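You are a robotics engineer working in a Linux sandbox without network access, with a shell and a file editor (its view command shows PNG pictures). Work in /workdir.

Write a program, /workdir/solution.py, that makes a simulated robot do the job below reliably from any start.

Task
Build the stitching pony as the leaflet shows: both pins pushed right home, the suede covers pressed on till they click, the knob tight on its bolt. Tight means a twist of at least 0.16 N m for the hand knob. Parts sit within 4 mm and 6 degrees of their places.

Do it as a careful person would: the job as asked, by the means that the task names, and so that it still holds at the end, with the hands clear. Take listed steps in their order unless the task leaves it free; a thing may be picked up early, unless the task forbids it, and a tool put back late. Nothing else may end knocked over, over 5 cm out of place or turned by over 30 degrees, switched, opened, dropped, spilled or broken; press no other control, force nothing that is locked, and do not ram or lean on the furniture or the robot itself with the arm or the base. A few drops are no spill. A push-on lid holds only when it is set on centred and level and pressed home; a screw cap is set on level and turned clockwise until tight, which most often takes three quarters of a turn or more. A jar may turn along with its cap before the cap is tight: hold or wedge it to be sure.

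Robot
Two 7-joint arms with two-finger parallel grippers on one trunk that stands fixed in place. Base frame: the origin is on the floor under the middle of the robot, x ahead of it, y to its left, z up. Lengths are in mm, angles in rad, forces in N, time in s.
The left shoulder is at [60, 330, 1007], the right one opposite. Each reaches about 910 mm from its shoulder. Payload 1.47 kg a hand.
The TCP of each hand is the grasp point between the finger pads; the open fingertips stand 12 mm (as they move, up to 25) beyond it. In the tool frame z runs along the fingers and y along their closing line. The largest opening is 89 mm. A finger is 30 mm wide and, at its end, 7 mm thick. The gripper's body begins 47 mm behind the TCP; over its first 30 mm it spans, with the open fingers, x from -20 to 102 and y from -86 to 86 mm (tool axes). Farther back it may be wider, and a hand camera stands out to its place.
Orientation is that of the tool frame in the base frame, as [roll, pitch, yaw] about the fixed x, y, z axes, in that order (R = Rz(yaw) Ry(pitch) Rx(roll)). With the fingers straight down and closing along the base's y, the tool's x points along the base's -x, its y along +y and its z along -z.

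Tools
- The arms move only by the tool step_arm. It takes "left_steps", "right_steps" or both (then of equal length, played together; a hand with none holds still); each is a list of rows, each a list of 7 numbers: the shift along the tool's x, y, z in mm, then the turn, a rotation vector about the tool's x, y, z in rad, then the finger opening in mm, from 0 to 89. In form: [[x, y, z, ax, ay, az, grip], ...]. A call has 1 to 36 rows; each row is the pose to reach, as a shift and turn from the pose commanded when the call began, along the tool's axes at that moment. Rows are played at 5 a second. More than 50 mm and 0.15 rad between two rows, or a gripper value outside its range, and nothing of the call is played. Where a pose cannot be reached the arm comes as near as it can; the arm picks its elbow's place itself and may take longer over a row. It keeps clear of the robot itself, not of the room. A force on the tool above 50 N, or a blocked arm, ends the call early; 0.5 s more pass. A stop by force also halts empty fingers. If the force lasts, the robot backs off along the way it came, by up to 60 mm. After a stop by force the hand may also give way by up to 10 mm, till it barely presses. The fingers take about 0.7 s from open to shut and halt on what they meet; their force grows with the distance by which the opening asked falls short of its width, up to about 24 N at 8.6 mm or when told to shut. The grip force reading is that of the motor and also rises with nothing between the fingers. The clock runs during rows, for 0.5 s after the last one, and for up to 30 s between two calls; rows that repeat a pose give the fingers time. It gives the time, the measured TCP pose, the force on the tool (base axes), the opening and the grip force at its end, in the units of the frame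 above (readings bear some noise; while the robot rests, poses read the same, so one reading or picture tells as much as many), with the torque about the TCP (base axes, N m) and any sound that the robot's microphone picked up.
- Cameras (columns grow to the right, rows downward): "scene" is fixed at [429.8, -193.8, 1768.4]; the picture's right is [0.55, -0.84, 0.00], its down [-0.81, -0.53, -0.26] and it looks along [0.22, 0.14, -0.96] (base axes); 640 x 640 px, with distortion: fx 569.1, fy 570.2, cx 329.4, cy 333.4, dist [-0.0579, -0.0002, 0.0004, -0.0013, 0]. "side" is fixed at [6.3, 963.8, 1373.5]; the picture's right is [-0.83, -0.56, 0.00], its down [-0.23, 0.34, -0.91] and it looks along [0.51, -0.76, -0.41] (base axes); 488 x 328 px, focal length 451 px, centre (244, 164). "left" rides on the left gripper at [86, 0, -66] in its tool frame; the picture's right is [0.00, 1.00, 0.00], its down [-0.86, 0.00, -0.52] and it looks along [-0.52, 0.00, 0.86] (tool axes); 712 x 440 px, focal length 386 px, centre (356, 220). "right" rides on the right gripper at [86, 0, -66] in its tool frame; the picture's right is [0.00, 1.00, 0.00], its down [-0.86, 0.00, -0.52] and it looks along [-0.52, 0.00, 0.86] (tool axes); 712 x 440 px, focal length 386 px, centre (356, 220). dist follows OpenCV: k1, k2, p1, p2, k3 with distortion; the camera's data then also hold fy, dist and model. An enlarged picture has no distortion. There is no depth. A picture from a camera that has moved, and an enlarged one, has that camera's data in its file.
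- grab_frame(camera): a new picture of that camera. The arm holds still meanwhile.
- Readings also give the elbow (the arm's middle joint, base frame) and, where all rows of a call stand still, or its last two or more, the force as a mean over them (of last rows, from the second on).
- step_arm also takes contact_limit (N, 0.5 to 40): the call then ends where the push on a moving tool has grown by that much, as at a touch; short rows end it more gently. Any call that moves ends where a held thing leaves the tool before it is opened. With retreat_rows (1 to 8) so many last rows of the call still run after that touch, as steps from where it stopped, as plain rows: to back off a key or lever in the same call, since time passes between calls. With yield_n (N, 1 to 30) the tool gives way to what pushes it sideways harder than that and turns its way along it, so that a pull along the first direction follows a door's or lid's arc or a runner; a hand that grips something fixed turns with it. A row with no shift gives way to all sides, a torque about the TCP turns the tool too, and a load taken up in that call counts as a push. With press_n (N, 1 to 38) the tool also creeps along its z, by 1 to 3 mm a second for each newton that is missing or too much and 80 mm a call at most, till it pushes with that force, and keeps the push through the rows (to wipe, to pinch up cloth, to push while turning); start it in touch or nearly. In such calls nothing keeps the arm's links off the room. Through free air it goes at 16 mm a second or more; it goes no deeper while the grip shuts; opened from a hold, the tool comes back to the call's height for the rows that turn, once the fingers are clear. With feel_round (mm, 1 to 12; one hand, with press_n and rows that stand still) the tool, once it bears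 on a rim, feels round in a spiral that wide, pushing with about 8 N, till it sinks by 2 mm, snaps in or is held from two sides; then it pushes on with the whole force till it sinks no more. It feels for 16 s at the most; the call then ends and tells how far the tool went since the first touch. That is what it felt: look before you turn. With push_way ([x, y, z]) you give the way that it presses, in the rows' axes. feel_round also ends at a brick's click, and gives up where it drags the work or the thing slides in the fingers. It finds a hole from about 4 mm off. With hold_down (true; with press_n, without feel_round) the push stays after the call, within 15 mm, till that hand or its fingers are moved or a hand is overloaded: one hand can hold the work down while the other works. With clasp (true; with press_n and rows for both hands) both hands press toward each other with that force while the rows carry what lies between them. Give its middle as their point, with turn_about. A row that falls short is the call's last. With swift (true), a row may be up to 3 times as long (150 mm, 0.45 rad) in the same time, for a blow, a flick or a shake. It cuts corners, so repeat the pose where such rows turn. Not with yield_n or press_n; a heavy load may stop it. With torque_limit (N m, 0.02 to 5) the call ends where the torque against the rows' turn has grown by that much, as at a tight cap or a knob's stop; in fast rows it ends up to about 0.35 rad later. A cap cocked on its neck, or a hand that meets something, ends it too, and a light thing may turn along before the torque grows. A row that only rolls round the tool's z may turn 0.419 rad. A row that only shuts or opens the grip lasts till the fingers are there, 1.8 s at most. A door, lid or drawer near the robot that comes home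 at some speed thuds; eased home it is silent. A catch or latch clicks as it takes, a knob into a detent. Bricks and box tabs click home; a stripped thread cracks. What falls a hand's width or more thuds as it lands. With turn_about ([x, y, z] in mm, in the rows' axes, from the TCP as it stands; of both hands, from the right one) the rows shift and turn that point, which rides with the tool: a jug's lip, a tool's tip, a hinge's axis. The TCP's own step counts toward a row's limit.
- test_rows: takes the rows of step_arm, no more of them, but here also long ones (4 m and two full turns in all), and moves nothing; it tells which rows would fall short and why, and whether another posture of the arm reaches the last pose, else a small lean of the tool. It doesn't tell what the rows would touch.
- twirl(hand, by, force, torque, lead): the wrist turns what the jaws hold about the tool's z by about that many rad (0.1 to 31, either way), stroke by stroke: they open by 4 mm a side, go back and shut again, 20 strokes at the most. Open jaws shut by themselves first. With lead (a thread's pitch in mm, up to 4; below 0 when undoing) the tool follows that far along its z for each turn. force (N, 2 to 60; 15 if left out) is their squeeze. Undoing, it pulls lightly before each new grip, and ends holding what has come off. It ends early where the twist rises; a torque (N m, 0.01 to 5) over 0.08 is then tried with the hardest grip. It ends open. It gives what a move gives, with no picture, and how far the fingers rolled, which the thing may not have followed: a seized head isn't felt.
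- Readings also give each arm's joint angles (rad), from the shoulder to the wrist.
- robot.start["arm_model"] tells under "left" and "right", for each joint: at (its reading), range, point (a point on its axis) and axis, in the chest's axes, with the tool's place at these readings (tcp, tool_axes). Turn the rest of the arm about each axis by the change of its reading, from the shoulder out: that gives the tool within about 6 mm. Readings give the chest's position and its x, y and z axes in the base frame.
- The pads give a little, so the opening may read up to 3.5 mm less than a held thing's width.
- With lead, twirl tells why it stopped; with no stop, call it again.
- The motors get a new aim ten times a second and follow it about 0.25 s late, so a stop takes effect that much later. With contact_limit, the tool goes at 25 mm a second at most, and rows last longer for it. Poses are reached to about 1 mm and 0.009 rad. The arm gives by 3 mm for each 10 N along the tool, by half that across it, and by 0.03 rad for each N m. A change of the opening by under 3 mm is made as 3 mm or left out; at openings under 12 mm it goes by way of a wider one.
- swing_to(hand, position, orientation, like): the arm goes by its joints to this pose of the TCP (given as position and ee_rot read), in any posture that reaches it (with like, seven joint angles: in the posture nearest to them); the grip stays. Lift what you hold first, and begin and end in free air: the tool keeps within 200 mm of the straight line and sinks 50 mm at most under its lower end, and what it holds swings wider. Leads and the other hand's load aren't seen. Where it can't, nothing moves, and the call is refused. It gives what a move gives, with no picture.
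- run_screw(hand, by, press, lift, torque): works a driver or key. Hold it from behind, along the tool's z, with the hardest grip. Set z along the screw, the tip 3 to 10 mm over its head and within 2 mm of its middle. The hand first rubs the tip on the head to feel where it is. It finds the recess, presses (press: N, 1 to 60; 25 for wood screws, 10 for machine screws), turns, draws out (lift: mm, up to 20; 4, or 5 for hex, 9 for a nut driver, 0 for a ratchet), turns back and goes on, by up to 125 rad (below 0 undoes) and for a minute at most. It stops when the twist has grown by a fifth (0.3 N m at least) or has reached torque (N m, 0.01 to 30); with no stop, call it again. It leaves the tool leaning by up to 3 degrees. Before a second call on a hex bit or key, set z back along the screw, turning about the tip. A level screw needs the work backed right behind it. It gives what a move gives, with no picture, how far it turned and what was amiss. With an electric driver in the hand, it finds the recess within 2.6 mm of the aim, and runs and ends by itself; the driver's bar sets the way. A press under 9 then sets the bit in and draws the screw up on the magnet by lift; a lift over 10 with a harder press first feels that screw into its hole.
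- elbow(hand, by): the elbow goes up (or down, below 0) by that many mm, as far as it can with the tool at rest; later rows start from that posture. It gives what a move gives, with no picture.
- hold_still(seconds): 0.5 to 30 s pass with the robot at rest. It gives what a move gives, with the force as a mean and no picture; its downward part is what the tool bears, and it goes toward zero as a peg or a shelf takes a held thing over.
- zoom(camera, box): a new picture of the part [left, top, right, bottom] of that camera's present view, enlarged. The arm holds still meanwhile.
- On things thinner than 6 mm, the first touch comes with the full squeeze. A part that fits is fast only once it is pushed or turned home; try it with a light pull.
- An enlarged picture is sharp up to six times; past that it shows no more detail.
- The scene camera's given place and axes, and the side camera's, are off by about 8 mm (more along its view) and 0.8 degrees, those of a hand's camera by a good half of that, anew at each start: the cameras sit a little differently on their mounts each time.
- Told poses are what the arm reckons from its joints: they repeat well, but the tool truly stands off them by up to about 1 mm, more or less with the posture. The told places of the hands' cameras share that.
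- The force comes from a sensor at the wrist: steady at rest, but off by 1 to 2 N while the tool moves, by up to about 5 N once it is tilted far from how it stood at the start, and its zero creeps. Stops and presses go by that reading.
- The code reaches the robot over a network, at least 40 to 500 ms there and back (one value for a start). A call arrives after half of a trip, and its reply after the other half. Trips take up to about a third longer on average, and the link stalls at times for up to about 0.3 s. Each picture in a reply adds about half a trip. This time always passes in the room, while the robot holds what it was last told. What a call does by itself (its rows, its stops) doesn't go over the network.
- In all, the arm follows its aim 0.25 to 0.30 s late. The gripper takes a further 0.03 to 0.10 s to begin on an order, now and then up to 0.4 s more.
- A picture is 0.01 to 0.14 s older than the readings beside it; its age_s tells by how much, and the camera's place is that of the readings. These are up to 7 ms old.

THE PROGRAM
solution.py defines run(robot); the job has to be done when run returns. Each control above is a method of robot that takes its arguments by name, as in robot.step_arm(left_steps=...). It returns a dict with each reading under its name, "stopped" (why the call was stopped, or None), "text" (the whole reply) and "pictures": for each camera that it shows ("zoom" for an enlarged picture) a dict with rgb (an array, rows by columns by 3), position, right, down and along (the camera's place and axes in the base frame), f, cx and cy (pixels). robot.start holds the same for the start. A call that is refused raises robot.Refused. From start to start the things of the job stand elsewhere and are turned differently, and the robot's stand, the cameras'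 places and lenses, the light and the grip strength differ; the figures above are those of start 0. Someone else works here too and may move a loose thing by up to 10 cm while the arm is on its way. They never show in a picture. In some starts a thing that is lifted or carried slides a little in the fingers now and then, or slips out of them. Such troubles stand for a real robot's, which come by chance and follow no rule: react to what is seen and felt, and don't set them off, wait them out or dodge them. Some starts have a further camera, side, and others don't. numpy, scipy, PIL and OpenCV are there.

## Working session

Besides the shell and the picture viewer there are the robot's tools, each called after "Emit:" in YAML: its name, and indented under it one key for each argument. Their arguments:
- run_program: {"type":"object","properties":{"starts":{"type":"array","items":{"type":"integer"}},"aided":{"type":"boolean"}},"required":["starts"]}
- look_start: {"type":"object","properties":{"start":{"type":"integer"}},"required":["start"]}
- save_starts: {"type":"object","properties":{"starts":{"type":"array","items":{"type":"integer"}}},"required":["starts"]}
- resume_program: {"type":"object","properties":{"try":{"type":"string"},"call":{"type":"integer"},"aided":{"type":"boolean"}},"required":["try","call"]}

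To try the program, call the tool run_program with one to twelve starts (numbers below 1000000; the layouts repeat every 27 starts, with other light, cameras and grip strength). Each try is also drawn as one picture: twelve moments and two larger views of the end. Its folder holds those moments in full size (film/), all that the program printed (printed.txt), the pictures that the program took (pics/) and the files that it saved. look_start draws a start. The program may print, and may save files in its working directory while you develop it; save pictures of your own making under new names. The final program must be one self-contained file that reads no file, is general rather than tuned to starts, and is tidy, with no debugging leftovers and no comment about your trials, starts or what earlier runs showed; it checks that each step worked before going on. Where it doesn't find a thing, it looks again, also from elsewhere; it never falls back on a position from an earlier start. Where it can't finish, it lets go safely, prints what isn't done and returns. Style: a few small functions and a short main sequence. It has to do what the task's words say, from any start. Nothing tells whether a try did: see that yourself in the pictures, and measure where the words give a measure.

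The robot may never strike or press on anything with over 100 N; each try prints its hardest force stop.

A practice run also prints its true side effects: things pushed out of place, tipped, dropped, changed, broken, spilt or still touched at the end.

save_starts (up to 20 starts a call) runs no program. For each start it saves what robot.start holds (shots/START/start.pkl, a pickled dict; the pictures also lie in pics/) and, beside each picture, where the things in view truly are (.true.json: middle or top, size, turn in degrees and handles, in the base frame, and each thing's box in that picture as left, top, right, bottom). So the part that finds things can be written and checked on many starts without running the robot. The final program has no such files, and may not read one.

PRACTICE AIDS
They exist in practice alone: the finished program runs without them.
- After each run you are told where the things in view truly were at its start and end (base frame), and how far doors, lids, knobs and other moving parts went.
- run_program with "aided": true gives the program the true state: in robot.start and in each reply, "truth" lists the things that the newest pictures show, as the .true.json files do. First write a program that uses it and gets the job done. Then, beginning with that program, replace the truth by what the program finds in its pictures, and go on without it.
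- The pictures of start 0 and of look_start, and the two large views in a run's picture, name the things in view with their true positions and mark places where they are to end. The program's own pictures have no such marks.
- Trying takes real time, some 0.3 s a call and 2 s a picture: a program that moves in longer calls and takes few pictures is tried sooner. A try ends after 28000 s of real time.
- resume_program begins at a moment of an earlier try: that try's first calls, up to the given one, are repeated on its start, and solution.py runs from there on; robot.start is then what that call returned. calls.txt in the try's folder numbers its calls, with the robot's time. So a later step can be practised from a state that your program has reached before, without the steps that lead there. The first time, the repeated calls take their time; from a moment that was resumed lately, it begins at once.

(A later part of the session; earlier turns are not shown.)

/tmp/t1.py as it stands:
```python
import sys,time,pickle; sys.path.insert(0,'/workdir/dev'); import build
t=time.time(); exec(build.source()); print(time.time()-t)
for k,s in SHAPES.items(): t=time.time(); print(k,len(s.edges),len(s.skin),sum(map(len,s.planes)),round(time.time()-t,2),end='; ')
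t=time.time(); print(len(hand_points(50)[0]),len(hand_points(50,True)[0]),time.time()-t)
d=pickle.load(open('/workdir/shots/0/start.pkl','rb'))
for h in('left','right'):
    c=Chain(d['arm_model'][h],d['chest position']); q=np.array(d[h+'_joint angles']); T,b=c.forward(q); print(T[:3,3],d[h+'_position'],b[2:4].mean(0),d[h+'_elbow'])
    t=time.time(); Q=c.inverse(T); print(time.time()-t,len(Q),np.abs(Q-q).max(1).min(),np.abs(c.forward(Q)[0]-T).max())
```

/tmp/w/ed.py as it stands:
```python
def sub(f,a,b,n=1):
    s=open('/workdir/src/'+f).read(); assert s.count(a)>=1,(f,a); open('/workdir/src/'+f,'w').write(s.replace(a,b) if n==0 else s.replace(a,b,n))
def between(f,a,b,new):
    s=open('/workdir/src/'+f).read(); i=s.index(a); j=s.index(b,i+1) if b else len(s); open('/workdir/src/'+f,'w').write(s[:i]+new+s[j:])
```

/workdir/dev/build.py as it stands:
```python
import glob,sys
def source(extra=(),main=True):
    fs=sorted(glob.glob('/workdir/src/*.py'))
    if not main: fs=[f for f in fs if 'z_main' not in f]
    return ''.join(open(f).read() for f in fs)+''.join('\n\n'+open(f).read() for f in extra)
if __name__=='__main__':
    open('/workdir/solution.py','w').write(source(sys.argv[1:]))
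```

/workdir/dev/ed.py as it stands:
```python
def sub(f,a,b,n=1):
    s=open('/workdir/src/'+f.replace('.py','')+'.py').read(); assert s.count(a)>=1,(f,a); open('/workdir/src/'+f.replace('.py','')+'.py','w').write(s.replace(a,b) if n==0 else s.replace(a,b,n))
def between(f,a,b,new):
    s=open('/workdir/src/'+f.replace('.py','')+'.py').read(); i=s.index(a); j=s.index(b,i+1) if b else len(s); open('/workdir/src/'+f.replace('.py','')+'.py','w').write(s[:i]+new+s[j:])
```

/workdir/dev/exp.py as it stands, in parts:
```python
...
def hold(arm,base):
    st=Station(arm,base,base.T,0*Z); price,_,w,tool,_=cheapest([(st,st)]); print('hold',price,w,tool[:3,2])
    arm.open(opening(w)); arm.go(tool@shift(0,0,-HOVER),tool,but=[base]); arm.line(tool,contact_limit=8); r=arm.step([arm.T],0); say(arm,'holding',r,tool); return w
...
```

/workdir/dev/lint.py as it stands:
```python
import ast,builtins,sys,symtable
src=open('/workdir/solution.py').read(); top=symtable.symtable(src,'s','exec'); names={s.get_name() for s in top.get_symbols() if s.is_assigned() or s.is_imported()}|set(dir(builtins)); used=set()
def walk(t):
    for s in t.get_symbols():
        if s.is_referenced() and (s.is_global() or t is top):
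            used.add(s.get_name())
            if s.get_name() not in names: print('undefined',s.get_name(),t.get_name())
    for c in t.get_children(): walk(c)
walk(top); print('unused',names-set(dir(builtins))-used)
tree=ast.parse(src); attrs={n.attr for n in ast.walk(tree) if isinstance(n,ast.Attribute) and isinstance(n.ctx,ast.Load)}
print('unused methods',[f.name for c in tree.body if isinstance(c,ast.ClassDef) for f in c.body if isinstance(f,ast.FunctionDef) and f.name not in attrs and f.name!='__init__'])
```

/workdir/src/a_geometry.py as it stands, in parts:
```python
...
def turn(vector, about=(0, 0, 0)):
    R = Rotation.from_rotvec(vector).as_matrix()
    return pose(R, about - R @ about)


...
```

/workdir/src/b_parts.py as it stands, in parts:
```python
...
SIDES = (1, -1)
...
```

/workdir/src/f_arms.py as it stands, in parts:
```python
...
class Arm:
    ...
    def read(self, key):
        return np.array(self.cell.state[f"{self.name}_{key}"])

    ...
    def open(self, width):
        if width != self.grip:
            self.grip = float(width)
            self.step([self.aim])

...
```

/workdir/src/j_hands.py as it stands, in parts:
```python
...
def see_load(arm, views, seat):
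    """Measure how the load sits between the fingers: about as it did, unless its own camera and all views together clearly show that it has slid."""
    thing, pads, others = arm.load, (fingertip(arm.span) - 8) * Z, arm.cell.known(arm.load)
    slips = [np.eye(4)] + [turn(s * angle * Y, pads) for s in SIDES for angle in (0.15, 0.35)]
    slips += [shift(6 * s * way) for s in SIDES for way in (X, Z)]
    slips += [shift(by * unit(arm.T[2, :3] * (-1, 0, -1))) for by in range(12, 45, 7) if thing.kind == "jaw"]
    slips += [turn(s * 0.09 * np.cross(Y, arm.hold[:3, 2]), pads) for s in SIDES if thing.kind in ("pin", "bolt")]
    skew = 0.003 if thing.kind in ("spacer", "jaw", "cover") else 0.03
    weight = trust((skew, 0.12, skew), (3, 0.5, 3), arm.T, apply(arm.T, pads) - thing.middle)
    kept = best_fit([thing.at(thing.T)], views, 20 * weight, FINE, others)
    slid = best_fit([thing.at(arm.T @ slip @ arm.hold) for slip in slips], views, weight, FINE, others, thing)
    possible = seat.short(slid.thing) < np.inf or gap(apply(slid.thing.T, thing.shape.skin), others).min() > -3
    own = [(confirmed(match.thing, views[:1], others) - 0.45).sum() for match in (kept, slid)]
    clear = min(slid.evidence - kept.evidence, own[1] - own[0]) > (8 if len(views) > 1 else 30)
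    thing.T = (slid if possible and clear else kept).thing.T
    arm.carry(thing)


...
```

```bash
cd /workdir; cat > /tmp/e.py <<'E'
exec(open('dev/ed.py').read())
sub('j_hands','''    slips += [turn(s * 0.09 * np.cross(Y, arm.hold[:3, 2]), pads) for s in SIDES if thing.kind in ("pin", "bolt")]
    skew = 0.003 if thing.kind in ("spacer", "jaw", "cover") else 0.03
''','''    slips += [turn(0.08 * s * way, pads) for s in SIDES for way in (X, Z) if thing.kind in ("pin", "cover", "bolt")]
    skew = 0.003 if thing.kind in ("spacer", "jaw") else 0.03
''')
E
python3 /tmp/e.py; python3 dev/build.py dev/debug.py; python3 dev/lint.py; cp -r src dev/old/src_042; df -h /workdir | tail -1; du -sh runs
```

```text
undefined NAMES terr
unused {'run', 'across', 'os', '_', 'sys'}
unused methods []
/dev/vda        252G   11G   72G  13% /
8.5G	runs
```

Emit:
run_program:
  starts: [54,82,112,141,176,204,232,260,288,316]
  aided: true

```text
start 54: the program ran to its end; ended at 1532 s after 947 calls; force stops 0; side effects: none; picture: runs/042_start54/film.png
truly, at the start (base frame, mm): pony base middle [711.0, 20.0, 769.0], turned -2.0 degrees; spacer block middle [859.0, -212.0, 768.0], turned 39.0 degrees; pony jaw middle [718.0, 304.0, 842.0], turned -90.0 degrees; red headed pin middle [638.0, 343.0, 765.0], turned -179.0 degrees; pony jaw middle [752.0, 269.0, 844.0], turned -87.0 degrees; red headed pin middle [590.0, -333.0, 765.0], turned 178.0 degrees; carriage bolt middle [570.0, 301.0, 765.0], turned 20.0 degrees; wide washer middle [670.0, -215.0, 763.0], turned -180.0 degrees; reel post middle [670.0, -370.0, 784.0], turned 90.0 degrees; waxed thread reel middle [717.0, -372.0, 772.0], turned -35.0 degrees; round wax cake middle [758.0,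 -241.0, 762.0], turned -118.0 degrees; suede jaw cover middle [807.0, 193.0, 755.0], turned 3.0 degrees; suede jaw cover middle [699.0, 167.0, 754.0], turned -87.0 degrees; hand knob middle [671.0, -258.0, 762.0], turned 71.0 degrees; jaw board middle [666.0, 296.0, 758.0], turned -87.0 degrees
truly, at the end (base frame, mm): pony base middle [609.0, 0.0, 769.0], turned -90.0 degrees; spacer block middle [609.0, 0.0, 786.0], turned 90.0 degrees; pony jaw middle [609.0, -16.0, 861.0], turned 90.0 degrees; red headed pin middle [621.0, 18.0, 782.0], turned 179.0 degrees; pony jaw middle [609.0, 16.0, 861.0], turned -90.0 degrees; red headed pin middle [597.0, -18.0, 782.0], turned 0.0 degrees; carriage bolt middle [609.0, -5.0, 864.0], turned -90.0 degrees; wide washer middle [609.0, -35.0, 863.0], turned -179.0 degrees; reel post middle [609.0, 100.0, 781.0], turned 73.0 degrees; waxed thread reel middle [610.0, 100.0, 781.0], turned -43.0 degrees; round wax cake middle [610.0, -99.0, 759.0], turned -24.0 degrees; suede jaw cover middle [609.0, 8.0, 949.0], turned 90.0 degrees; suede jaw cover middle [609.0, -9.0, 949.0], turned 90.0 degrees; hand knob middle [610.0, -51.0, 863.0], turned 178.0 degrees
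Starting this step afresh: the base slipped out of the left hand
Starting this step afresh: the base slipped out of the left hand
Starting this step afresh: the knob doesn't go in
The pony is built.
cpu 226 MB 227

start 82: the program ran to its end; ended at 1307 s after 776 calls; force stops 0; side effects: none; picture: runs/042_start82/film.png
truly, at the start (base frame, mm): pony base middle [709.0, -14.0, 769.0], turned -7.0 degrees; spacer block middle [738.0, -171.0, 777.0], turned -75.0 degrees; pony jaw middle [720.0, 353.0, 844.0], turned -90.0 degrees; red headed pin middle [610.0, 338.0, 765.0], turned 178.0 degrees; pony jaw middle [636.0, 151.0, 757.0], turned 90.0 degrees; red headed pin middle [540.0, -333.0, 765.0], turned 178.0 degrees; carriage bolt middle [540.0, 299.0, 765.0], turned 52.0 degrees; wide washer middle [620.0, -215.0, 763.0], turned -180.0 degrees; reel post middle [620.0, -370.0, 784.0], turned 90.0 degrees; waxed thread reel middle [720.0, -370.0, 772.0], turned 90.0 degrees; round wax cake middle [689.0, -299.0, 762.0], turned -64.0 degrees; suede jaw cover middle [720.0, 205.0, 761.0], turned -90.0 degrees; suede jaw cover middle [557.0, 178.0, 756.0], turned -128.0 degrees; hand knob middle [606.0, -306.0, 762.0], turned 176.0 degrees; jaw board middle [635.0, 290.0, 758.0], turned -90.0 degrees
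truly, at the end (base frame, mm): pony base middle [719.0, 0.0, 769.0], turned -92.0 degrees; spacer block middle [719.0, 0.0, 786.0], turned -92.0 degrees; pony jaw middle [720.0, 16.0, 861.0], turned -92.0 degrees; red headed pin middle [732.0, 17.0, 782.0], turned 106.0 degrees; pony jaw middle [719.0, -16.0, 861.0], turned 88.0 degrees; red headed pin middle [706.0, -17.0, 782.0], turned -2.0 degrees; carriage bolt middle [719.0, -5.0, 864.0], turned -92.0 degrees; wide washer middle [718.0, -35.0, 863.0], turned 178.0 degrees; reel post middle [722.0, 100.0, 781.0], turned 34.0 degrees; waxed thread reel middle [723.0, 101.0, 781.0], turned 30.0 degrees; round wax cake middle [717.0, -100.0, 759.0], turned 93.0 degrees; suede jaw cover middle [719.0, 7.0, 949.0], turned -92.0 degrees; suede jaw cover middle [719.0, -9.0, 949.0], turned 89.0 degrees; hand knob middle [717.0, -52.0, 863.0], turned 178.0 degrees
Starting this step afresh: the base isn't where it was
The pony is built.
cpu 192 MB 228

start 112: the program ran to its end; ended at 1441 s after 1030 calls; force stops 0; side effects: none; picture: runs/042_start112/film.png
truly, at the start (base frame, mm): pony base middle [565.0, 60.0, 769.0], turned 153.0 degrees; spacer block middle [693.0, -164.0, 768.0], turned -171.0 degrees; pony jaw middle [644.0, 381.0, 844.0], turned 93.0 degrees; red headed pin middle [515.0, 370.0, 765.0], turned -178.0 degrees; pony jaw middle [650.0, 312.0, 778.0], turned -141.0 degrees; red headed pin middle [418.0, -295.0, 765.0], turned -173.0 degrees; carriage bolt middle [447.0, 327.0, 765.0], turned -4.0 degrees; wide washer middle [479.0, -166.0, 763.0], turned -171.0 degrees; reel post middle [502.0, -319.0, 784.0], turned 99.0 degrees; waxed thread reel middle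 [601.0, -304.0, 772.0], turned 99.0 degrees; round wax cake middle [556.0, -192.0, 762.0], turned -67.0 degrees; suede jaw cover middle [698.0, 227.0, 753.0], turned 3.0 degrees; suede jaw cover middle [508.0, 261.0, 756.0], turned -137.0 degrees; hand knob middle [519.0, -260.0, 762.0], turned -107.0 degrees; jaw board middle [543.0, 323.0, 758.0], turned -87.0 degrees; pony parts board middle [505.0, -238.0, 754.0], turned -81.0 degrees
truly, at the end (base frame, mm): pony base middle [852.0, -72.0, 769.0], turned -98.0 degrees; spacer block middle [852.0, -69.0, 788.0], turned -98.0 degrees; pony jaw middle [852.0, -75.0, 860.0], turned 82.0 degrees; red headed pin middle [493.0, 495.0, 766.0], turned 69.0 degrees; pony jaw middle [637.0, 334.0, 769.0], turned -81.0 degrees; red headed pin middle [415.0, -325.0, 765.0], turned 173.0 degrees; carriage bolt middle [431.0, 474.0, 763.0], turned -2.0 degrees; wide washer middle [505.0, -215.0, 763.0], turned 175.0 degrees; reel post middle [491.0, -370.0, 784.0], turned 87.0 degrees; waxed thread reel middle [592.0, -377.0, 772.0], turned 85.0 degrees; round wax cake middle [573.0, -256.0, 762.0], turned -80.0 degrees; suede jaw cover middle [563.0, 307.0, 754.0], turned 100.0 degrees; suede jaw cover middle [495.0, 360.0, 756.0], turned -142.0 degrees; hand knob middle [522.0, -314.0, 762.0], turned -120.0 degrees; pony parts board middle [513.0, -291.0, 754.0], turned -95.0 degrees; jaw board middle [529.0, 431.0, 758.0], turned -80.0 degrees
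Starting this step afresh: the spacer slipped out of the right hand
Starting this step afresh: the base isn't where it was
Starting this step afresh: the base is nowhere to be seen
Starting this step afresh: the base is nowhere to be seen
Starting this step afresh: the base is nowhere to be seen
Starting this step afresh: the base is nowhere to be seen
Starting this step afresh: the base is nowhere to be seen
Starting this step afresh: the base is nowhere to be seen
Starting this step afresh: the base is nowhere to be seen
Starting this step afresh: the base is nowhere to be seen
Starting this step afresh: the base is nowhere to be seen
Starting this step afresh: the base is nowhere to be seen
Starting this step afresh: the base is nowhere to be seen
Starting this step afresh: the base is nowhere to be seen
Starting this step afresh: the base is nowhere to be seen
Stopped, as it failed too often. Not done: jaw, pin, pin, cover, cover, bolt, washer, knob, wax, post, reel
DEV STOP
cpu 294 MB 230

start 141: the program ran to its end; ended at 529 s after 264 calls; force stops 0; side effects: none; picture: runs/042_start141/film.png
truly, at the start (base frame, mm): pony base middle [678.0, -162.0, 769.0], turned -52.0 degrees; spacer block middle [798.0, -337.0, 768.0], turned 46.0 degrees; pony jaw middle [557.0, 240.0, 762.0], turned -90.0 degrees; red headed pin middle [598.0, 272.0, 752.0], turned 175.0 degrees; pony jaw middle [720.0, 113.0, 844.0], turned -90.0 degrees; red headed pin middle [540.0, -483.0, 765.0], turned 178.0 degrees; carriage bolt middle [540.0, 149.0, 765.0], turned 117.0 degrees; wide washer middle [620.0, -365.0, 763.0], turned -180.0 degrees; reel post middle [620.0, -520.0, 784.0], turned 90.0 degrees; waxed thread reel middle [720.0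, -520.0, 772.0], turned 90.0 degrees; round wax cake middle [710.0, -401.0, 762.0], turned -142.0 degrees; suede jaw cover middle [716.0, 1.0, 747.0], turned 83.0 degrees; suede jaw cover middle [569.0, 28.0, 756.0], turned -30.0 degrees; hand knob middle [587.0, -448.0, 762.0], turned 58.0 degrees; jaw board middle [635.0, 140.0, 758.0], turned -90.0 degrees
truly, at the end (base frame, mm): pony base middle [576.0, -140.0, 769.0], turned -90.0 degrees; spacer block middle [572.0, -134.0, 812.0], turned 55.0 degrees; pony jaw middle [557.0, 240.0, 762.0], turned -90.0 degrees; red headed pin middle [598.0, 272.0, 752.0], turned 175.0 degrees; pony jaw middle [720.0, 113.0, 844.0], turned -90.0 degrees; red headed pin middle [540.0, -483.0, 765.0], turned 178.0 degrees; carriage bolt middle [540.0, 149.0, 765.0], turned 117.0 degrees; wide washer middle [620.0, -365.0, 763.0], turned -180.0 degrees; reel post middle [620.0, -520.0, 784.0], turned 90.0 degrees; waxed thread reel middle [720.0, -520.0, 772.0], turned 90.0 degrees; round wax cake middle [710.0, -401.0, 762.0], turned -142.0 degrees; suede jaw cover middle [716.0, 1.0, 747.0], turned 83.0 degrees; suede jaw cover middle [569.0, 28.0, 756.0], turned -30.0 degrees; hand knob middle [587.0, -448.0, 762.0], turned 58.0 degrees
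Starting this step afresh: the spacer slipped out of the right hand
Starting this step afresh: the right hand got no good hold on the base
Starting this step afresh: the base isn't where it was
Starting this step afresh: the right hand got no good hold on the base
Starting this step afresh: the right hand got no good hold on the base
Starting this step afresh: the right hand got no good hold on the base
Starting this step afresh: the right hand got no good hold on the base
Starting this step afresh: the right hand got no good hold on the base
Starting this step afresh: the right hand got no good hold on the base
Starting this step afresh: the right hand got no good hold on the base
Starting this step afresh: the left hand got no good hold on the base
Starting this step afresh: the right hand got no good hold on the base
Starting this step afresh: the right hand got no good hold on the base
Stopped, as it failed too often. Not done: spacer, jaw, jaw, pin, pin, cover, cover, bolt, washer, knob, wax, post, reel
cpu 78 MB 230

start 176: the program ran to its end; ended at 1293 s after 772 calls; force stops 0; side effects: none; picture: runs/042_start176/film.png
truly, at the start (base frame, mm): pony base middle [660.0, -129.0, 769.0], turned 166.0 degrees; spacer block middle [794.0, -287.0, 772.0], turned 51.0 degrees; pony jaw middle [661.0, 246.0, 763.0], turned -32.0 degrees; red headed pin middle [662.0, 293.0, 756.0], turned 145.0 degrees; pony jaw middle [723.0, 167.0, 844.0], turned -91.0 degrees; red headed pin middle [537.0, -422.0, 765.0], turned 176.0 degrees; carriage bolt middle [544.0, 207.0, 765.0], turned 37.0 degrees; wide washer middle [621.0, -307.0, 763.0], turned 178.0 degrees; reel post middle [615.0, -462.0, 784.0], turned 88.0 degrees; waxed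 thread reel middle [715.0, -466.0, 772.0], turned 88.0 degrees; round wax cake middle [718.0, -386.0, 762.0], turned 88.0 degrees; suede jaw cover middle [749.0, 28.0, 747.0], turned 44.0 degrees; suede jaw cover middle [571.0, 70.0, 755.0], turned -91.0 degrees; hand knob middle [618.0, -382.0, 762.0], turned 88.0 degrees; jaw board middle [639.0, 196.0, 758.0], turned -91.0 degrees; pony parts board middle [633.0, -383.0, 754.0], turned -92.0 degrees
truly, at the end (base frame, mm): pony base middle [558.0, -112.0, 769.0], turned -90.0 degrees; spacer block middle [558.0, -112.0, 786.0], turned 91.0 degrees; pony jaw middle [558.0, -96.0, 861.0], turned -89.0 degrees; red headed pin middle [570.0, -94.0, 782.0], turned 180.0 degrees; pony jaw middle [558.0, -129.0, 861.0], turned 91.0 degrees; red headed pin middle [546.0, -129.0, 782.0], turned 0.0 degrees; carriage bolt middle [559.0, -117.0, 864.0], turned -179.0 degrees; wide washer middle [559.0, -147.0, 863.0], turned -178.0 degrees; reel post middle [558.0, -12.0, 781.0], turned 111.0 degrees; waxed thread reel middle [558.0, -12.0, 781.0], turned -61.0 degrees; round wax cake middle [560.0, -212.0, 759.0], turned 175.0 degrees; suede jaw cover middle [558.0, -121.0, 949.0], turned 90.0 degrees; suede jaw cover middle [558.0, -104.0, 949.0], turned 90.0 degrees; hand knob middle [560.0, -163.0, 863.0], turned 3.0 degrees
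The pony is built.
cpu 192 MB 231

start 204: the program ran to its end; ended at 1504 s after 808 calls; force stops 0; side effects: none; picture: runs/042_start204/film.png
truly, at the start (base frame, mm): pony base middle [632.0, 5.0, 769.0], turned 114.0 degrees; spacer block middle [734.0, -204.0, 768.0], turned 123.0 degrees; pony jaw middle [681.0, 347.0, 844.0], turned 121.0 degrees; red headed pin middle [565.0, 361.0, 768.0], turned 58.0 degrees; pony jaw middle [594.0, 403.0, 753.0], turned 107.0 degrees; red headed pin middle [464.0, -319.0, 765.0], turned 179.0 degrees; carriage bolt middle [497.0, 302.0, 765.0], turned 37.0 degrees; wide washer middle [543.0, -200.0, 763.0], turned -179.0 degrees; reel post middle [544.0, -355.0, 784.0], turned 91.0 degrees; waxed thread reel middle [644.0, -354.0, 772.0], turned 91.0 degrees; round wax cake middle [606.0, -256.0, 762.0], turned -12.0 degrees; suede jaw cover middle [742.0, 214.0, 754.0], turned 4.0 degrees; suede jaw cover middle [645.0, 201.0, 756.0], turned -114.0 degrees; hand knob middle [546.0, -258.0, 762.0], turned 163.0 degrees; jaw board middle [592.0, 300.0, 758.0], turned -86.0 degrees; pony parts board middle [558.0, -275.0, 754.0], turned -89.0 degrees
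truly, at the end (base frame, mm): pony base middle [509.0, 15.0, 769.0], turned -89.0 degrees; spacer block middle [509.0, 15.0, 786.0], turned 90.0 degrees; pony jaw middle [509.0, 31.0, 861.0], turned -90.0 degrees; red headed pin middle [522.0, 33.0, 782.0], turned 180.0 degrees; pony jaw middle [510.0, -1.0, 861.0], turned 91.0 degrees; red headed pin middle [497.0, -2.0, 782.0], turned 1.0 degrees; carriage bolt middle [510.0, 10.0, 864.0], turned -90.0 degrees; wide washer middle [510.0, -19.0, 863.0], turned -179.0 degrees; reel post middle [545.0, -354.0, 784.0], turned 90.0 degrees; waxed thread reel middle [646.0, -354.0, 772.0], turned 90.0 degrees; round wax cake middle [608.0, -256.0, 762.0], turned -13.0 degrees; suede jaw cover middle [509.0, 23.0, 949.0], turned 90.0 degrees; suede jaw cover middle [510.0, 7.0, 949.0], turned 91.0 degrees; hand knob middle [660.0, 13.0, 753.0], turned -75.0 degrees
Starting this step afresh: the base slipped out of the right hand
Stopped, as it failed too often. Not done: knob, wax, post, reel
cpu 394 MB 230

start 232: the program ran to its end; ended at 1561 s after 953 calls; force stops 0; side effects: none; picture: runs/042_start232/film.png
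truly, at the start (base frame, mm): pony base middle [648.0, 36.0, 769.0], turned 7.0 degrees; spacer block middle [732.0, -73.0, 768.0], turned 173.0 degrees; pony jaw middle [525.0, 337.0, 770.0], turned -178.0 degrees; red headed pin middle [590.0, 384.0, 765.0], turned 4.0 degrees; pony jaw middle [703.0, 314.0, 844.0], turned -87.0 degrees; red headed pin middle [540.0, -283.0, 765.0], turned 178.0 degrees; carriage bolt middle [522.0, 341.0, 765.0], turned -80.0 degrees; wide washer middle [620.0, -165.0, 763.0], turned -180.0 degrees; reel post middle [620.0, -320.0, 784.0], turned 90.0 degrees; waxed thread reel middle [720.0, -320.0, 772.0], turned 90.0 degrees; round wax cake middle [698.0, -227.0, 762.0], turned -160.0 degrees; suede jaw cover middle [758.0, 200.0, 747.0], turned 74.0 degrees; suede jaw cover middle [621.0, 251.0, 761.0], turned -87.0 degrees; hand knob middle [591.0, -215.0, 762.0], turned -42.0 degrees; pony parts board middle [635.0, -240.0, 754.0], turned -90.0 degrees; jaw board middle [617.0, 336.0, 758.0], turned -87.0 degrees
truly, at the end (base frame, mm): pony base middle [564.0, 46.0, 769.0], turned -89.0 degrees; spacer block middle [564.0, 45.0, 786.0], turned 91.0 degrees; pony jaw middle [564.0, 29.0, 861.0], turned 91.0 degrees; red headed pin middle [576.0, 63.0, 782.0], turned 2.0 degrees; pony jaw middle [564.0, 61.0, 861.0], turned -89.0 degrees; red headed pin middle [553.0, 29.0, 782.0], turned 1.0 degrees; carriage bolt middle [564.0, 40.0, 864.0], turned -89.0 degrees; wide washer middle [564.0, 10.0, 863.0], turned -179.0 degrees; reel post middle [562.0, 146.0, 781.0], turned 132.0 degrees; waxed thread reel middle [562.0, 146.0, 781.0], turned 141.0 degrees; round wax cake middle [566.0, -54.0, 759.0], turned -60.0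 degrees; suede jaw cover middle [564.0, 37.0, 949.0], turned 91.0 degrees; suede jaw cover middle [564.0, 53.0, 948.0], turned -89.0 degrees; hand knob middle [564.0, -6.0, 863.0], turned -177.0 degrees
Starting this step afresh: the right hand got no good hold on the jaw
Starting this step afresh: the bolt doesn't go in
The pony is built.
cpu 226 MB 225

start 260: the program ran to its end; ended at 2242 s after 1242 calls; force stops 0; side effects: none; picture: runs/042_start260/film.png
truly, at the start (base frame, mm): pony base middle [715.0, -50.0, 769.0], turned -90.0 degrees; spacer block middle [812.0, -106.0, 768.0], turned -56.0 degrees; pony jaw middle [750.0, 296.0, 844.0], turned -94.0 degrees; red headed pin middle [640.0, 290.0, 765.0], turned 174.0 degrees; pony jaw middle [695.0, 243.0, 844.0], turned 125.0 degrees; red headed pin middle [590.0, -383.0, 765.0], turned 178.0 degrees; carriage bolt middle [567.0, 256.0, 765.0], turned 54.0 degrees; wide washer middle [670.0, -265.0, 763.0], turned -180.0 degrees; reel post middle [670.0, -420.0, 784.0], turned 90.0 degrees; waxed thread reel middle [745.0, -428.0, 772.0], turned -49.0 degrees; round wax cake middle [762.0, -361.0, 762.0], turned 178.0 degrees; suede jaw cover middle [852.0, 129.0, 747.0], turned -179.0 degrees; suede jaw cover middle [654.0, 155.0, 761.0], turned -94.0 degrees; hand knob middle [667.0, -365.0, 762.0], turned 173.0 degrees; jaw board middle [661.0, 240.0, 758.0], turned -94.0 degrees
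truly, at the end (base frame, mm): pony base middle [609.0, -75.0, 769.0], turned -92.0 degrees; spacer block middle [608.0, -75.0, 786.0], turned -92.0 degrees; pony jaw middle [608.0, -91.0, 861.0], turned 88.0 degrees; red headed pin middle [621.0, -58.0, 782.0], turned 178.0 degrees; pony jaw middle [609.0, -59.0, 861.0], turned -92.0 degrees; red headed pin middle [596.0, -93.0, 782.0], turned -1.0 degrees; carriage bolt middle [609.0, -80.0, 864.0], turned 178.0 degrees; wide washer middle [608.0, -110.0, 863.0], turned 178.0 degrees; reel post middle [612.0, 25.0, 781.0], turned 99.0 degrees; waxed thread reel middle [612.0, 24.0, 781.0], turned -45.0 degrees; round wax cake middle [605.0, -174.0, 759.0], turned -65.0 degrees; suede jaw cover middle [609.0, -84.0, 949.0], turned 88.0 degrees; suede jaw cover middle [609.0, -67.0, 949.0], turned -92.0 degrees; hand knob middle [607.0, -126.0, 863.0], turned 178.0 degrees
Starting this step afresh: the bolt doesn't go in
Starting this step afresh: the bolt doesn't go in
The pony is built.
cpu 296 MB 228

start 288: the program ran to its end; ended at 1209 s after 765 calls; force stops 0; side effects: none; picture: runs/042_start288/film.png
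truly, at the start (base frame, mm): pony base middle [707.0, -165.0, 769.0], turned 99.0 degrees; spacer block middle [748.0, -359.0, 777.0], turned 62.0 degrees; pony jaw middle [763.0, 177.0, 774.0], turned 101.0 degrees; red headed pin middle [610.0, 188.0, 765.0], turned 178.0 degrees; pony jaw middle [486.0, 154.0, 754.0], turned -69.0 degrees; red headed pin middle [540.0, -483.0, 765.0], turned 178.0 degrees; carriage bolt middle [540.0, 149.0, 765.0], turned -32.0 degrees; wide washer middle [620.0, -365.0, 763.0], turned -180.0 degrees; reel post middle [620.0, -520.0, 784.0], turned 90.0 degrees; waxed thread reel middle [720.0, -520.0, 772.0], turned 90.0 degrees; round wax cake middle [685.0, -430.0, 762.0], turned 81.0 degrees; suede jaw cover middle [779.0, 29.0, 747.0], turned -14.0 degrees; suede jaw cover middle [626.0, 85.0, 756.0], turned 65.0 degrees; hand knob middle [617.0, -411.0, 762.0], turned 24.0 degrees; jaw board middle [635.0, 140.0, 758.0], turned -90.0 degrees
truly, at the end (base frame, mm): pony base middle [559.0, -150.0, 769.0], turned -91.0 degrees; spacer block middle [558.0, -150.0, 786.0], turned 89.0 degrees; pony jaw middle [559.0, -166.0, 861.0], turned 89.0 degrees; red headed pin middle [570.0, -133.0, 782.0], turned -180.0 degrees; pony jaw middle [559.0, -133.0, 861.0], turned -91.0 degrees; red headed pin middle [546.0, -167.0, 782.0], turned -1.0 degrees; carriage bolt middle [559.0, -154.0, 864.0], turned -91.0 degrees; wide washer middle [558.0, -184.0, 863.0], turned -176.0 degrees; reel post middle [560.0, -49.0, 781.0], turned 73.0 degrees; waxed thread reel middle [561.0, -49.0, 781.0], turned 86.0 degrees; round wax cake middle [557.0, -249.0, 759.0], turned -163.0 degrees; suede jaw cover middle [558.0, -141.0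, 949.0], turned 89.0 degrees; suede jaw cover middle [559.0, -158.0, 949.0], turned -90.0 degrees; hand knob middle [558.0, -201.0, 863.0], turned -1.0 degrees
The pony is built.
cpu 192 MB 223

start 316: the program ran to its end; ended at 1462 s after 876 calls; force stops 0; side effects: none; picture: runs/042_start316/film.png
truly, at the start (base frame, mm): pony base middle [624.0, 39.0, 769.0], turned -161.0 degrees; spacer block middle [673.0, -78.0, 755.0], turned -55.0 degrees; pony jaw middle [670.0, 403.0, 844.0], turned -90.0 degrees; red headed pin middle [560.0, 388.0, 765.0], turned 178.0 degrees; pony jaw middle [695.0, 342.0, 844.0], turned -109.0 degrees; red headed pin middle [477.0, -282.0, 765.0], turned 176.0 degrees; carriage bolt middle [490.0, 349.0, 765.0], turned 17.0 degrees; wide washer middle [561.0, -167.0, 763.0], turned 178.0 degrees; reel post middle [556.0, -322.0, 784.0], turned 88.0 degrees; waxed thread reel middle [656.0, -325.0, 772.0], turned 88.0 degrees; round wax cake middle [654.0, -205.0, 762.0], turned 96.0 degrees; suede jaw cover middle [667.0, 282.0, 756.0], turned -63.0 degrees; suede jaw cover middle [516.0, 209.0, 754.0], turned -90.0 degrees; hand knob middle [580.0, -214.0, 762.0], turned -72.0 degrees; jaw board middle [585.0, 340.0, 758.0], turned -90.0 degrees; flannel middle [746.0, 595.0, 761.0], its own corners [[767.0, 585.0, 741.0], [671.0, 618.0, 741.0], [802.0, 523.0, 769.0], [876.0, 539.0, 745.0]], 25% lying open
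truly, at the end (base frame, mm): pony base middle [509.0, 30.0, 769.0], turned -90.0 degrees; spacer block middle [509.0, 30.0, 786.0], turned -90.0 degrees; pony jaw middle [509.0, 14.0, 861.0], turned 90.0 degrees; red headed pin middle [521.0, 47.0, 782.0], turned -1.0 degrees; pony jaw middle [509.0, 46.0, 861.0], turned -91.0 degrees; red headed pin middle [496.0, 13.0, 782.0], turned 0.0 degrees; carriage bolt middle [508.0, 25.0, 864.0], turned -91.0 degrees; wide washer middle [508.0, -5.0, 863.0], turned 180.0 degrees; reel post middle [509.0, 130.0, 781.0], turned 104.0 degrees; waxed thread reel middle [508.0, 130.0, 781.0], turned 107.0 degrees; round wax cake middle [508.0, -69.0, 759.0], turned 163.0 degrees; suede jaw cover middle [509.0, 21.0, 949.0], turned 89.0 degrees; suede jaw cover middle [509.0, 38.0, 949.0], turned 90.0 degrees; hand knob middle [508.0, -21.0, 863.0], turned 3.0 degrees
Starting this step afresh: the post slipped out of the right hand
Starting this step afresh: no hand can get at the post
The pony is built.
cpu 221 MB 229
```

```bash
cd /workdir
grep -c "" runs/042_start*/log.txt; grep -h "leant\|hardest press" runs/042_start*/log.txt | cut -c1-200 | head; grep -v CONTACT runs/042_start112/log.txt | sed -n 22,130p | sed 's/ c[0-9]*\]/]/; s/ views//; s/  */ /g' | cut -c1-190
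```

```text
runs/042_start112/log.txt:221
runs/042_start141/log.txt:158
runs/042_start176/log.txt:401
runs/042_start204/log.txt:442
runs/042_start232/log.txt:504
runs/042_start260/log.txt:672
runs/042_start288/log.txt:402
runs/042_start316/log.txt:447
runs/042_start54/log.txt:515
runs/042_start82/log.txt:401
[53 94s] checkpoint 53
[53 94s] LAY_BASE
[53 94s] LOCATE base
[57 101s] find base [565.6 59.5 769.7] up [-0.0, 0.0, 1.0] 0.94 2 true[ 0.6 -0.5 0.7]
[59 109s] grip base right price 1.8 w 75.5 z [0.0, -0.0, -1.0] -> [-0.0, 0.0, -1.0] local [ 0. 0. 46.7]
[63 116s] recheck base d[-0.3 1.4 0.7] r[ 0. -0.1 0. ] share 0.94/506 1 true[0.4 0.8 1.4]
[66 122s] width 76.0 F [-0.1 0.5 0.2]
[67 124s] PUT base STAGE [570. 52.4 740. ] up[0. 0. 1.]
[70 128s] load base tool d [-1. 0. -0.7] r [-0. -0.1 -0. ] share 0.90/297 1 true[ 0.6 -0.3 1.3]
[72 131s] push 6 short 1.4 side [0.5 0.2 0. ] F [-0.4 0.6 -1.2] w 76.0
[73 131s] load base tool d [-0. 0. -0.] r [ 0. 0. -0.] share 0.91/296 1 true[ 0.9 -0.1 1.3]
[75 134s] rest base short 1.3 fast False
[75 134s] LAY_BASE
[75 134s] LOCATE base
[81 142s] find base [570.8 53.5 769.1] up [0.0, 0.0, 1.0] 0.92 2 true[-0.2 -0.5 0.1]
[81 142s] INSTALL spacer
[81 142s] LOCATE spacer
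[91 158s] find spacer [ 692.9 -164. 769.7] up [-0.01, -0.01, 1.0] 0.90 2 true[-0.1 -0. 1.7]
[91 158s] grip spacer right price 2.6 w 30 z [-0.01, -0.01, -1.0] -> [0.0, -0.0, -1.0] local [ 0. -0. 61.5]
[95 166s] recheck spacer d[0.6 0.1 0.1] r[ 0.5 -0.5 -0.8] share 0.94/104 1 true[0.4 0.1 1.8]
[98 171s] width 30.0 F [0.3 0.6 0.1]
[99 172s] > stopped in row 7 (right hand): the held thing left the tool
[99 172s] PRINT Starting this step afresh: the spacer slipped out of the right hand
[99 172s] CLEAR_HANDS
[102 180s] LAY_BASE
[102 180s] LOCATE base
[106 185s] find base [570.9 53.4 769.3] up [0.0, 0.0, 1.0] 0.93 2 true[-0.1 -0.6 0.3]
[106 185s] INSTALL spacer
[106 185s] LOCATE spacer
[116 199s] find spacer [ 703.1 -160.7 769. ] up [-0.0, -0.0, 1.0] 0.92 4 true[ 0.1 -0.7 1. ]
[122 209s] find spacer [ 703. -159.3 769.2] up [0.0, 0.0, 1.0] 0.95 2 true[-0. 0.7 1.2]
[122 209s] grip spacer right price 2.6 w 30 z [0.0, 0.0, -1.0] -> [0.0, -0.0, -1.0] local [ 0. 0. 61.5]
[125 214s] recheck spacer d[0.5 0.3 0.3] r[0. 0.2 0.1] share 0.92/104 1 true[0.5 0.9 1.5]
[128 219s] width 30.0 F [-0.2 0.5 0.6]
[129 221s] PUT spacer
[135 227s] recheck base d[-0.2 0.9 0.9] r[-0. -0.1 0.1] share 0.95/1012 2 true[-0.3 0.3 1.3]
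[135 227s] load spacer tool d [-0.4 0. -0. ] r [-0. -0.1 0. ] share 0.90/199 2 true[0.6 1. 1.2]
[137 230s] push 6 short 40.1 side [1.3 0.4 0. ] F [-0.1 0.7 0.8] w 30.0
[140 231s] recheck base d[-0. 0.2 0.2] r[ 0. -0. -0.] share 0.95/950 2 true[-0.3 0.6 1.4]
[140 231s] load spacer tool d [-0. 0. 0.] r [0. 0. 0.] share 0.93/195 2 true[-0. 1.1 1.6]
[142 236s] push 6 short 40.1 side [0.5 0.8 0. ] F [0.1 0.4 0.7] w 30.0
[145 237s] recheck base d[ 0. -0.1 -0.2] r[-0. 0. 0.] share 0.96/948 2 true[-0.3 0.4 1.2]
[145 237s] load spacer tool d [-0.1 0. 0.1] r [ 0. -0. -0.] share 0.93/196 2 true[0.1 1.2 1.6]
[147 245s] push 6 short 0.4 side [0.2 0.3 0. ] F [0. 1. 0.3] w 30.0
[149 245s] recheck base d[ 0.3 0.1 -0. ] r[0. 0. 0.1] share 0.96/866 2 true[-0. 0.5 1.2]
[149 245s] load spacer tool d [-0. 0. -0.] r [ 0. -0.1 0. ] share 0.89/87 2 true[0.2 0.6 1.3]
[153 249s] recheck base d[0.3 0.1 0.2] r[-0. -0. 0.] share 0.95/1031 2 true[0.3 0.6 1.4]
[153 249s] recheck spacer d[ 0.2 -0.1 0. ] r[-0.1 0.4 0.1] share 0.94/162 2 true[0.4 0.5 1.5]
[153 249s] rest spacer short 0.0 fast False
[153 249s] checkpoint 153
[153 249s] INSTALL jaw
[153 249s] LOCATE jaw
[161 262s] find jaw [649.1 311.3 778.1] up [-1.0, -0.0, 0.0] 0.89 2 true[-0.9 -0.7 0.1]
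[161 262s] grip jaw left price 6.2 w 50 z [0.0, -0.0, -1.0] -> [-0.06, 1.0, -0.0] local [ 5.6 0. 172. ]
[165 271s] recheck jaw d[0. 0.3 0.1] r[ 0.1 0.1 -0. ] share 0.75/227 1 true[-0.8 -0.4 0.3]
[168 276s] width 50.0 F [-0.3 0.3 0.6]
[169 278s] PUT jaw STAGE [628.6 308.6 749.1] up[-0. 0. 1.]
[175 286s] recheck jaw board d[ 0.4 -0.5 -0.2] r[-0. -0. 0.2] share 0.70/17 1 true[ 0. -0. 0.5]
[175 286s] load jaw tool d [-0.3 -0. -0.1] r [ 0. 0.2 -0. ] share 0.69/98 1 true[ 0.9 -0. -0.1]
[177 292s] push 6 short 25.9 side [ 0. 0.9 -0. ] F [-0.6 0.6 0. ] w 50.0
[179 293s] recheck jaw board d[ 0.2 -0.3 -0.1] r[-0. -0. 0.1] share 0.77/22 1 true[ 0.3 -0.3 0.4]
[179 293s] load jaw tool d [ 0. -0. -0.2] r [ 0. -0.1 -0. ] share 0.71/98 1 true[ 0.5 -0.5 0.6]
[181 296s] push 6 short 27.3 side [-0.6 -0.1 -0. ] F [ 0. -0.5 0.3] w 50.0
[183 297s] recheck jaw board d[-0.1 0. 0. ] r[ 0. 0. -0.] share 0.76/21 1 true[ 0.2 -0.3 0.4]
[183 297s] load jaw tool d [ 0. -0. -0.2] r [ 0. -0.1 -0. ] share 0.71/98 1 true[ 0.4 -0.6 0.3]
[185 304s] push 6 short -0.7 side [ 0.5 0.2 -0. ] F [-0.3 -0.3 0.8] w 50.0
[186 304s] recheck jaw board d[-0.4 0.2 0.1] r[ 0. 0. -0.] share 0.82/28 1 true[-0.2 -0.1 0.5]
[186 304s] load jaw tool d [-0. -0. -0.] r [ 0. 0.1 -0. ] share 0.71/98 1 true[ 0.7 -0.2 0.5]
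[190 307s] recheck jaw board d[-0.5 0.5 -0.6] r[-0.1 -0. -0. ] share 0.82/274 2 true[-0.7 0.4 -0. ]
[190 307s] recheck jaw d[ 0.1 -0.6 -1.5] r[-0.8 0. 0.4] share 0.83/519 2 true[ 0.1 0.5 -1. ]
[190 307s] rest jaw short -0.5 fast False
[190 307s] INSTALL jaw
[190 307s] LOCATE jaw
[194 313s] find jaw [644. 380.4 844.9] up [-0.0, -0.0, 1.0] 0.88 2 true[ 0. -0.6 0.9]
[194 313s] grip jaw left price 2.3 w 50 z [0.05, -0.87, -0.5] -> [0.0, -0.87, -0.5] local [ 5.6 0. 118.2]
[198 322s] recheck jaw d[0.4 0. 0.2] r[0.1 0.2 0. ] share 0.85/175 1 true[ 0.4 -0.6 1.1]
[201 327s] width 50.0 F [-0.4 0.4 -0.2]
[202 329s] PUT jaw
[210 339s] recheck base d[-0.1 -1. -0.7] r[ 0.1 -0. 0.1] share 0.92/785 3 true[ 0.1 -0.4 0.7]
[210 339s] load jaw tool d [ 4.4 -0.8 1.3] r [-0. -2.7 -0. ] share 0.88/458 3 true[0. 0.2 0.3]
[212 346s] push 6 short 30.5 side [-0.3 -0. -0. ] F [-0.8 1. 0.7] w 50.0
[216 348s] recheck base d[-0. 0.1 -0. ] r[-0. 0. -0.] share 0.93/693 3 true[ 0.1 -0.3 0.7]
[216 348s] load jaw tool d [ 0. -0. 0.] r [-0. 0.1 -0. ] share 0.84/467 3 true[0.3 0.2 0.1]
[218 352s] push 6 short 31.1 side [-0.7 -0.4 -0. ] F [-1.2 0.5 0.6] w 50.0
[222 352s] recheck base d[-0.1 -0. 0.1] r[-0. -0. 0.] share 0.91/717 3 true[ 0. -0.3 0.7]
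[222 352s] load jaw tool d [-0.1 -0. 0. ] r [-0. 0.1 -0. ] share 0.85/443 3 true[ 0.3 -0.4 -0. ]
[224 360s] push 6 short -0.4 side [0. 0.2 0. ] F [-0.8 0.6 0.5] w 50.0
[227 360s] recheck base d[-0.2 -0.5 0.3] r[ 0. 0. -0.] share 0.92/699 3 true[-0.2 0.1 1. ]
[227 360s] load jaw tool d [-0.6 -0. -0.5] r [ 0. 0.2 -0. ] share 0.81/406 3 true[-0.5 0.2 1.2]
[232 365s] recheck base d[ 0.2 -0. -0.1] r[-0. -0. -0.1] share 0.93/847 3 true[0. 0.1 0.9]
[232 365s] recheck jaw d[0.2 0. 0.4] r[-0.3 0.3 -0. ] share 0.86/619 3 true[-0.1 -0.1 1.6]
[232 365s] rest jaw short 0.6 fast False
[232 365s] checkpoint 232
[232 365s] INSTALL jaw
[232 365s] LOCATE jaw
[239 377s] find jaw [628.5 314.6 845.1] up [-0.01, -0.0, 1.0] 0.92 2 true[ 0.5 -0.4 1.1]
[239 377s] grip jaw left price 2.4 w 50 z [-0.05, 0.7, -0.71] -> [0.0, -0.71, -0.71] local [-4.5 0. 94.5]
[242 382s] recheck jaw d[0.1 0.1 0. ] r[ 0.1 0.1 -0. ] share 0.81/152 1 true[ 0.6 -0.2 1.1]
[245 387s] width 50.0 F [-0.1 0.2 0.6]
[246 390s] PUT jaw
[257 402s] recheck base d[0. 0. 0.] r[0. 0. 0.] share 0.16/1109 3 true[-245. 130.1 0.9]
[258 404s] PRINT Starting this step afresh: the base isn't where it was
[258 404s] CLEAR_HANDS
[262 414s] SET_DOWN
[262 414s] PUT jaw STAGE [622.6 398.7 748.3] up[0. 0. 1.]
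[270 422s] recheck jaw board d[0. 0. 0.] r[0. 0. 0.] share 0.16/687 3 true[-183.7 -5.6 -17. ]
[271 424s] PUT jaw STAGE [628.4 308.9 754.5] up[0. 0. 1.]
[277 428s] recheck jaw board d[0. 0. 0.] r[0. 0. 0.] share 0.15/636 3 true[-176.7 56.4 -14. ]
[278 430s] PUT jaw STAGE [622.6 398.8 762.3] up[-0. -0. 1.]
```

```bash
cd /workdir; sed -n 243,262p runs/042_start112/calls.txt | cut -c1-330; cat dev/t1.py; cat dev/film.py; ls runs/042_start112/film
```

```text
243 383.6 s step_arm
244 385.9 s step_arm
245 387.4 s step_arm
246 389.6 s step_arm
247 392.0 s swing_to
248 393.4 s swing_to
249 394.9 s swing_to
250 397.6 s swing_to
251 399.2 s swing_to
252 401.1 s swing_to
253 402.5 s swing_to
254 402.6 s grab_frame
255 402.6 s grab_frame
256 402.7 s grab_frame
257 402.8 s zoom
258 404.0 s step_arm
259 406.8 s step_arm
260 409.1 s swing_to
261 411.2 s swing_to
262 413.8 s step_arm
import pickle,numpy as np,sys
np.set_printoptions(precision=2,suppress=True)
def recs(run):
    f=open(f'/workdir/runs/{run}/rec.pkl','rb'); R=[]
    while True:
        try: R.append(pickle.load(f))
        except EOFError: return R
run,a,b=sys.argv[1],int(sys.argv[2]),int(sys.argv[3])
for r in recs(run):
    if r['what']=='move' and a<=r['n']<=b:
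        s=r['state']; rows=r['args'].get('right_steps') or r['args'].get('left_steps')
        print(r['n'],r['control'][:4],'L' if 'left_steps' in r['args'] else 'R',np.array(rows[-1]) if rows else '',{k:v for k,v in r['args'].items() if k.endswith(('limit','_n'))},'STOP' if r['stopped'] else '','R',s['right_position'],s['right_force'],'L',s['left_position'],s['left_force'])
"""python3 dev/film.py RUN a b [width cols] : montage of the program's pictures between calls a and b -> /tmp/m.jpg"""
import sys,glob,cv2,numpy as np,re
run,a,b=sys.argv[1],int(sys.argv[2]),int(sys.argv[3]); W=int(sys.argv[4]) if len(sys.argv)>4 else 480; cols=int(sys.argv[5]) if len(sys.argv)>5 else 4
calls=[l.split() for l in open(f'/workdir/runs/{run}/calls.txt')]; calls=[c for c in calls if c[3] in('zoom','grab_frame')]
fs=sorted([f for f in glob.glob(f'/workdir/runs/{run}/pics/*.png') if not f.split('/')[-1].startswith('000')],key=lambda f:int(f.split('/')[-1].split('_')[0]))
print(len(calls),len(fs)); ims=[]
for c,f in zip(calls,fs):
    if a<=int(c[0])<=b:
        im=cv2.imread(f); im=(255*(im/255.)**0.75).astype(np.uint8); H=W*440//712; s=min(W/im.shape[1],H/im.shape[0]); im=cv2.resize(im,None,fx=s,fy=s,interpolation=cv2.INTER_AREA)
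        im=np.pad(im,((0,H+1-im.shape[0]),(0,W+1-im.shape[1]),(0,0))); cv2.putText(im,f'{c[0]} {c[1]}s {f.split("/")[-1][:-4]}',(4,16),0,.5,(0,255,255),1); ims.append(im)
ims+=[0*ims[0]]*(-len(ims)%cols); cv2.imwrite('/tmp/m.jpg',np.vstack([np.hstack(ims[k:k+cols]) for k in range(0,len(ims),cols)]))
00_0s.png
01_35s.png
02_107s.png
03_153s.png
04_215s.png
05_342s.png
06_471s.png
07_732s.png
08_857s.png
09_1002s.png
10_1235s.png
11_1441s.png
```

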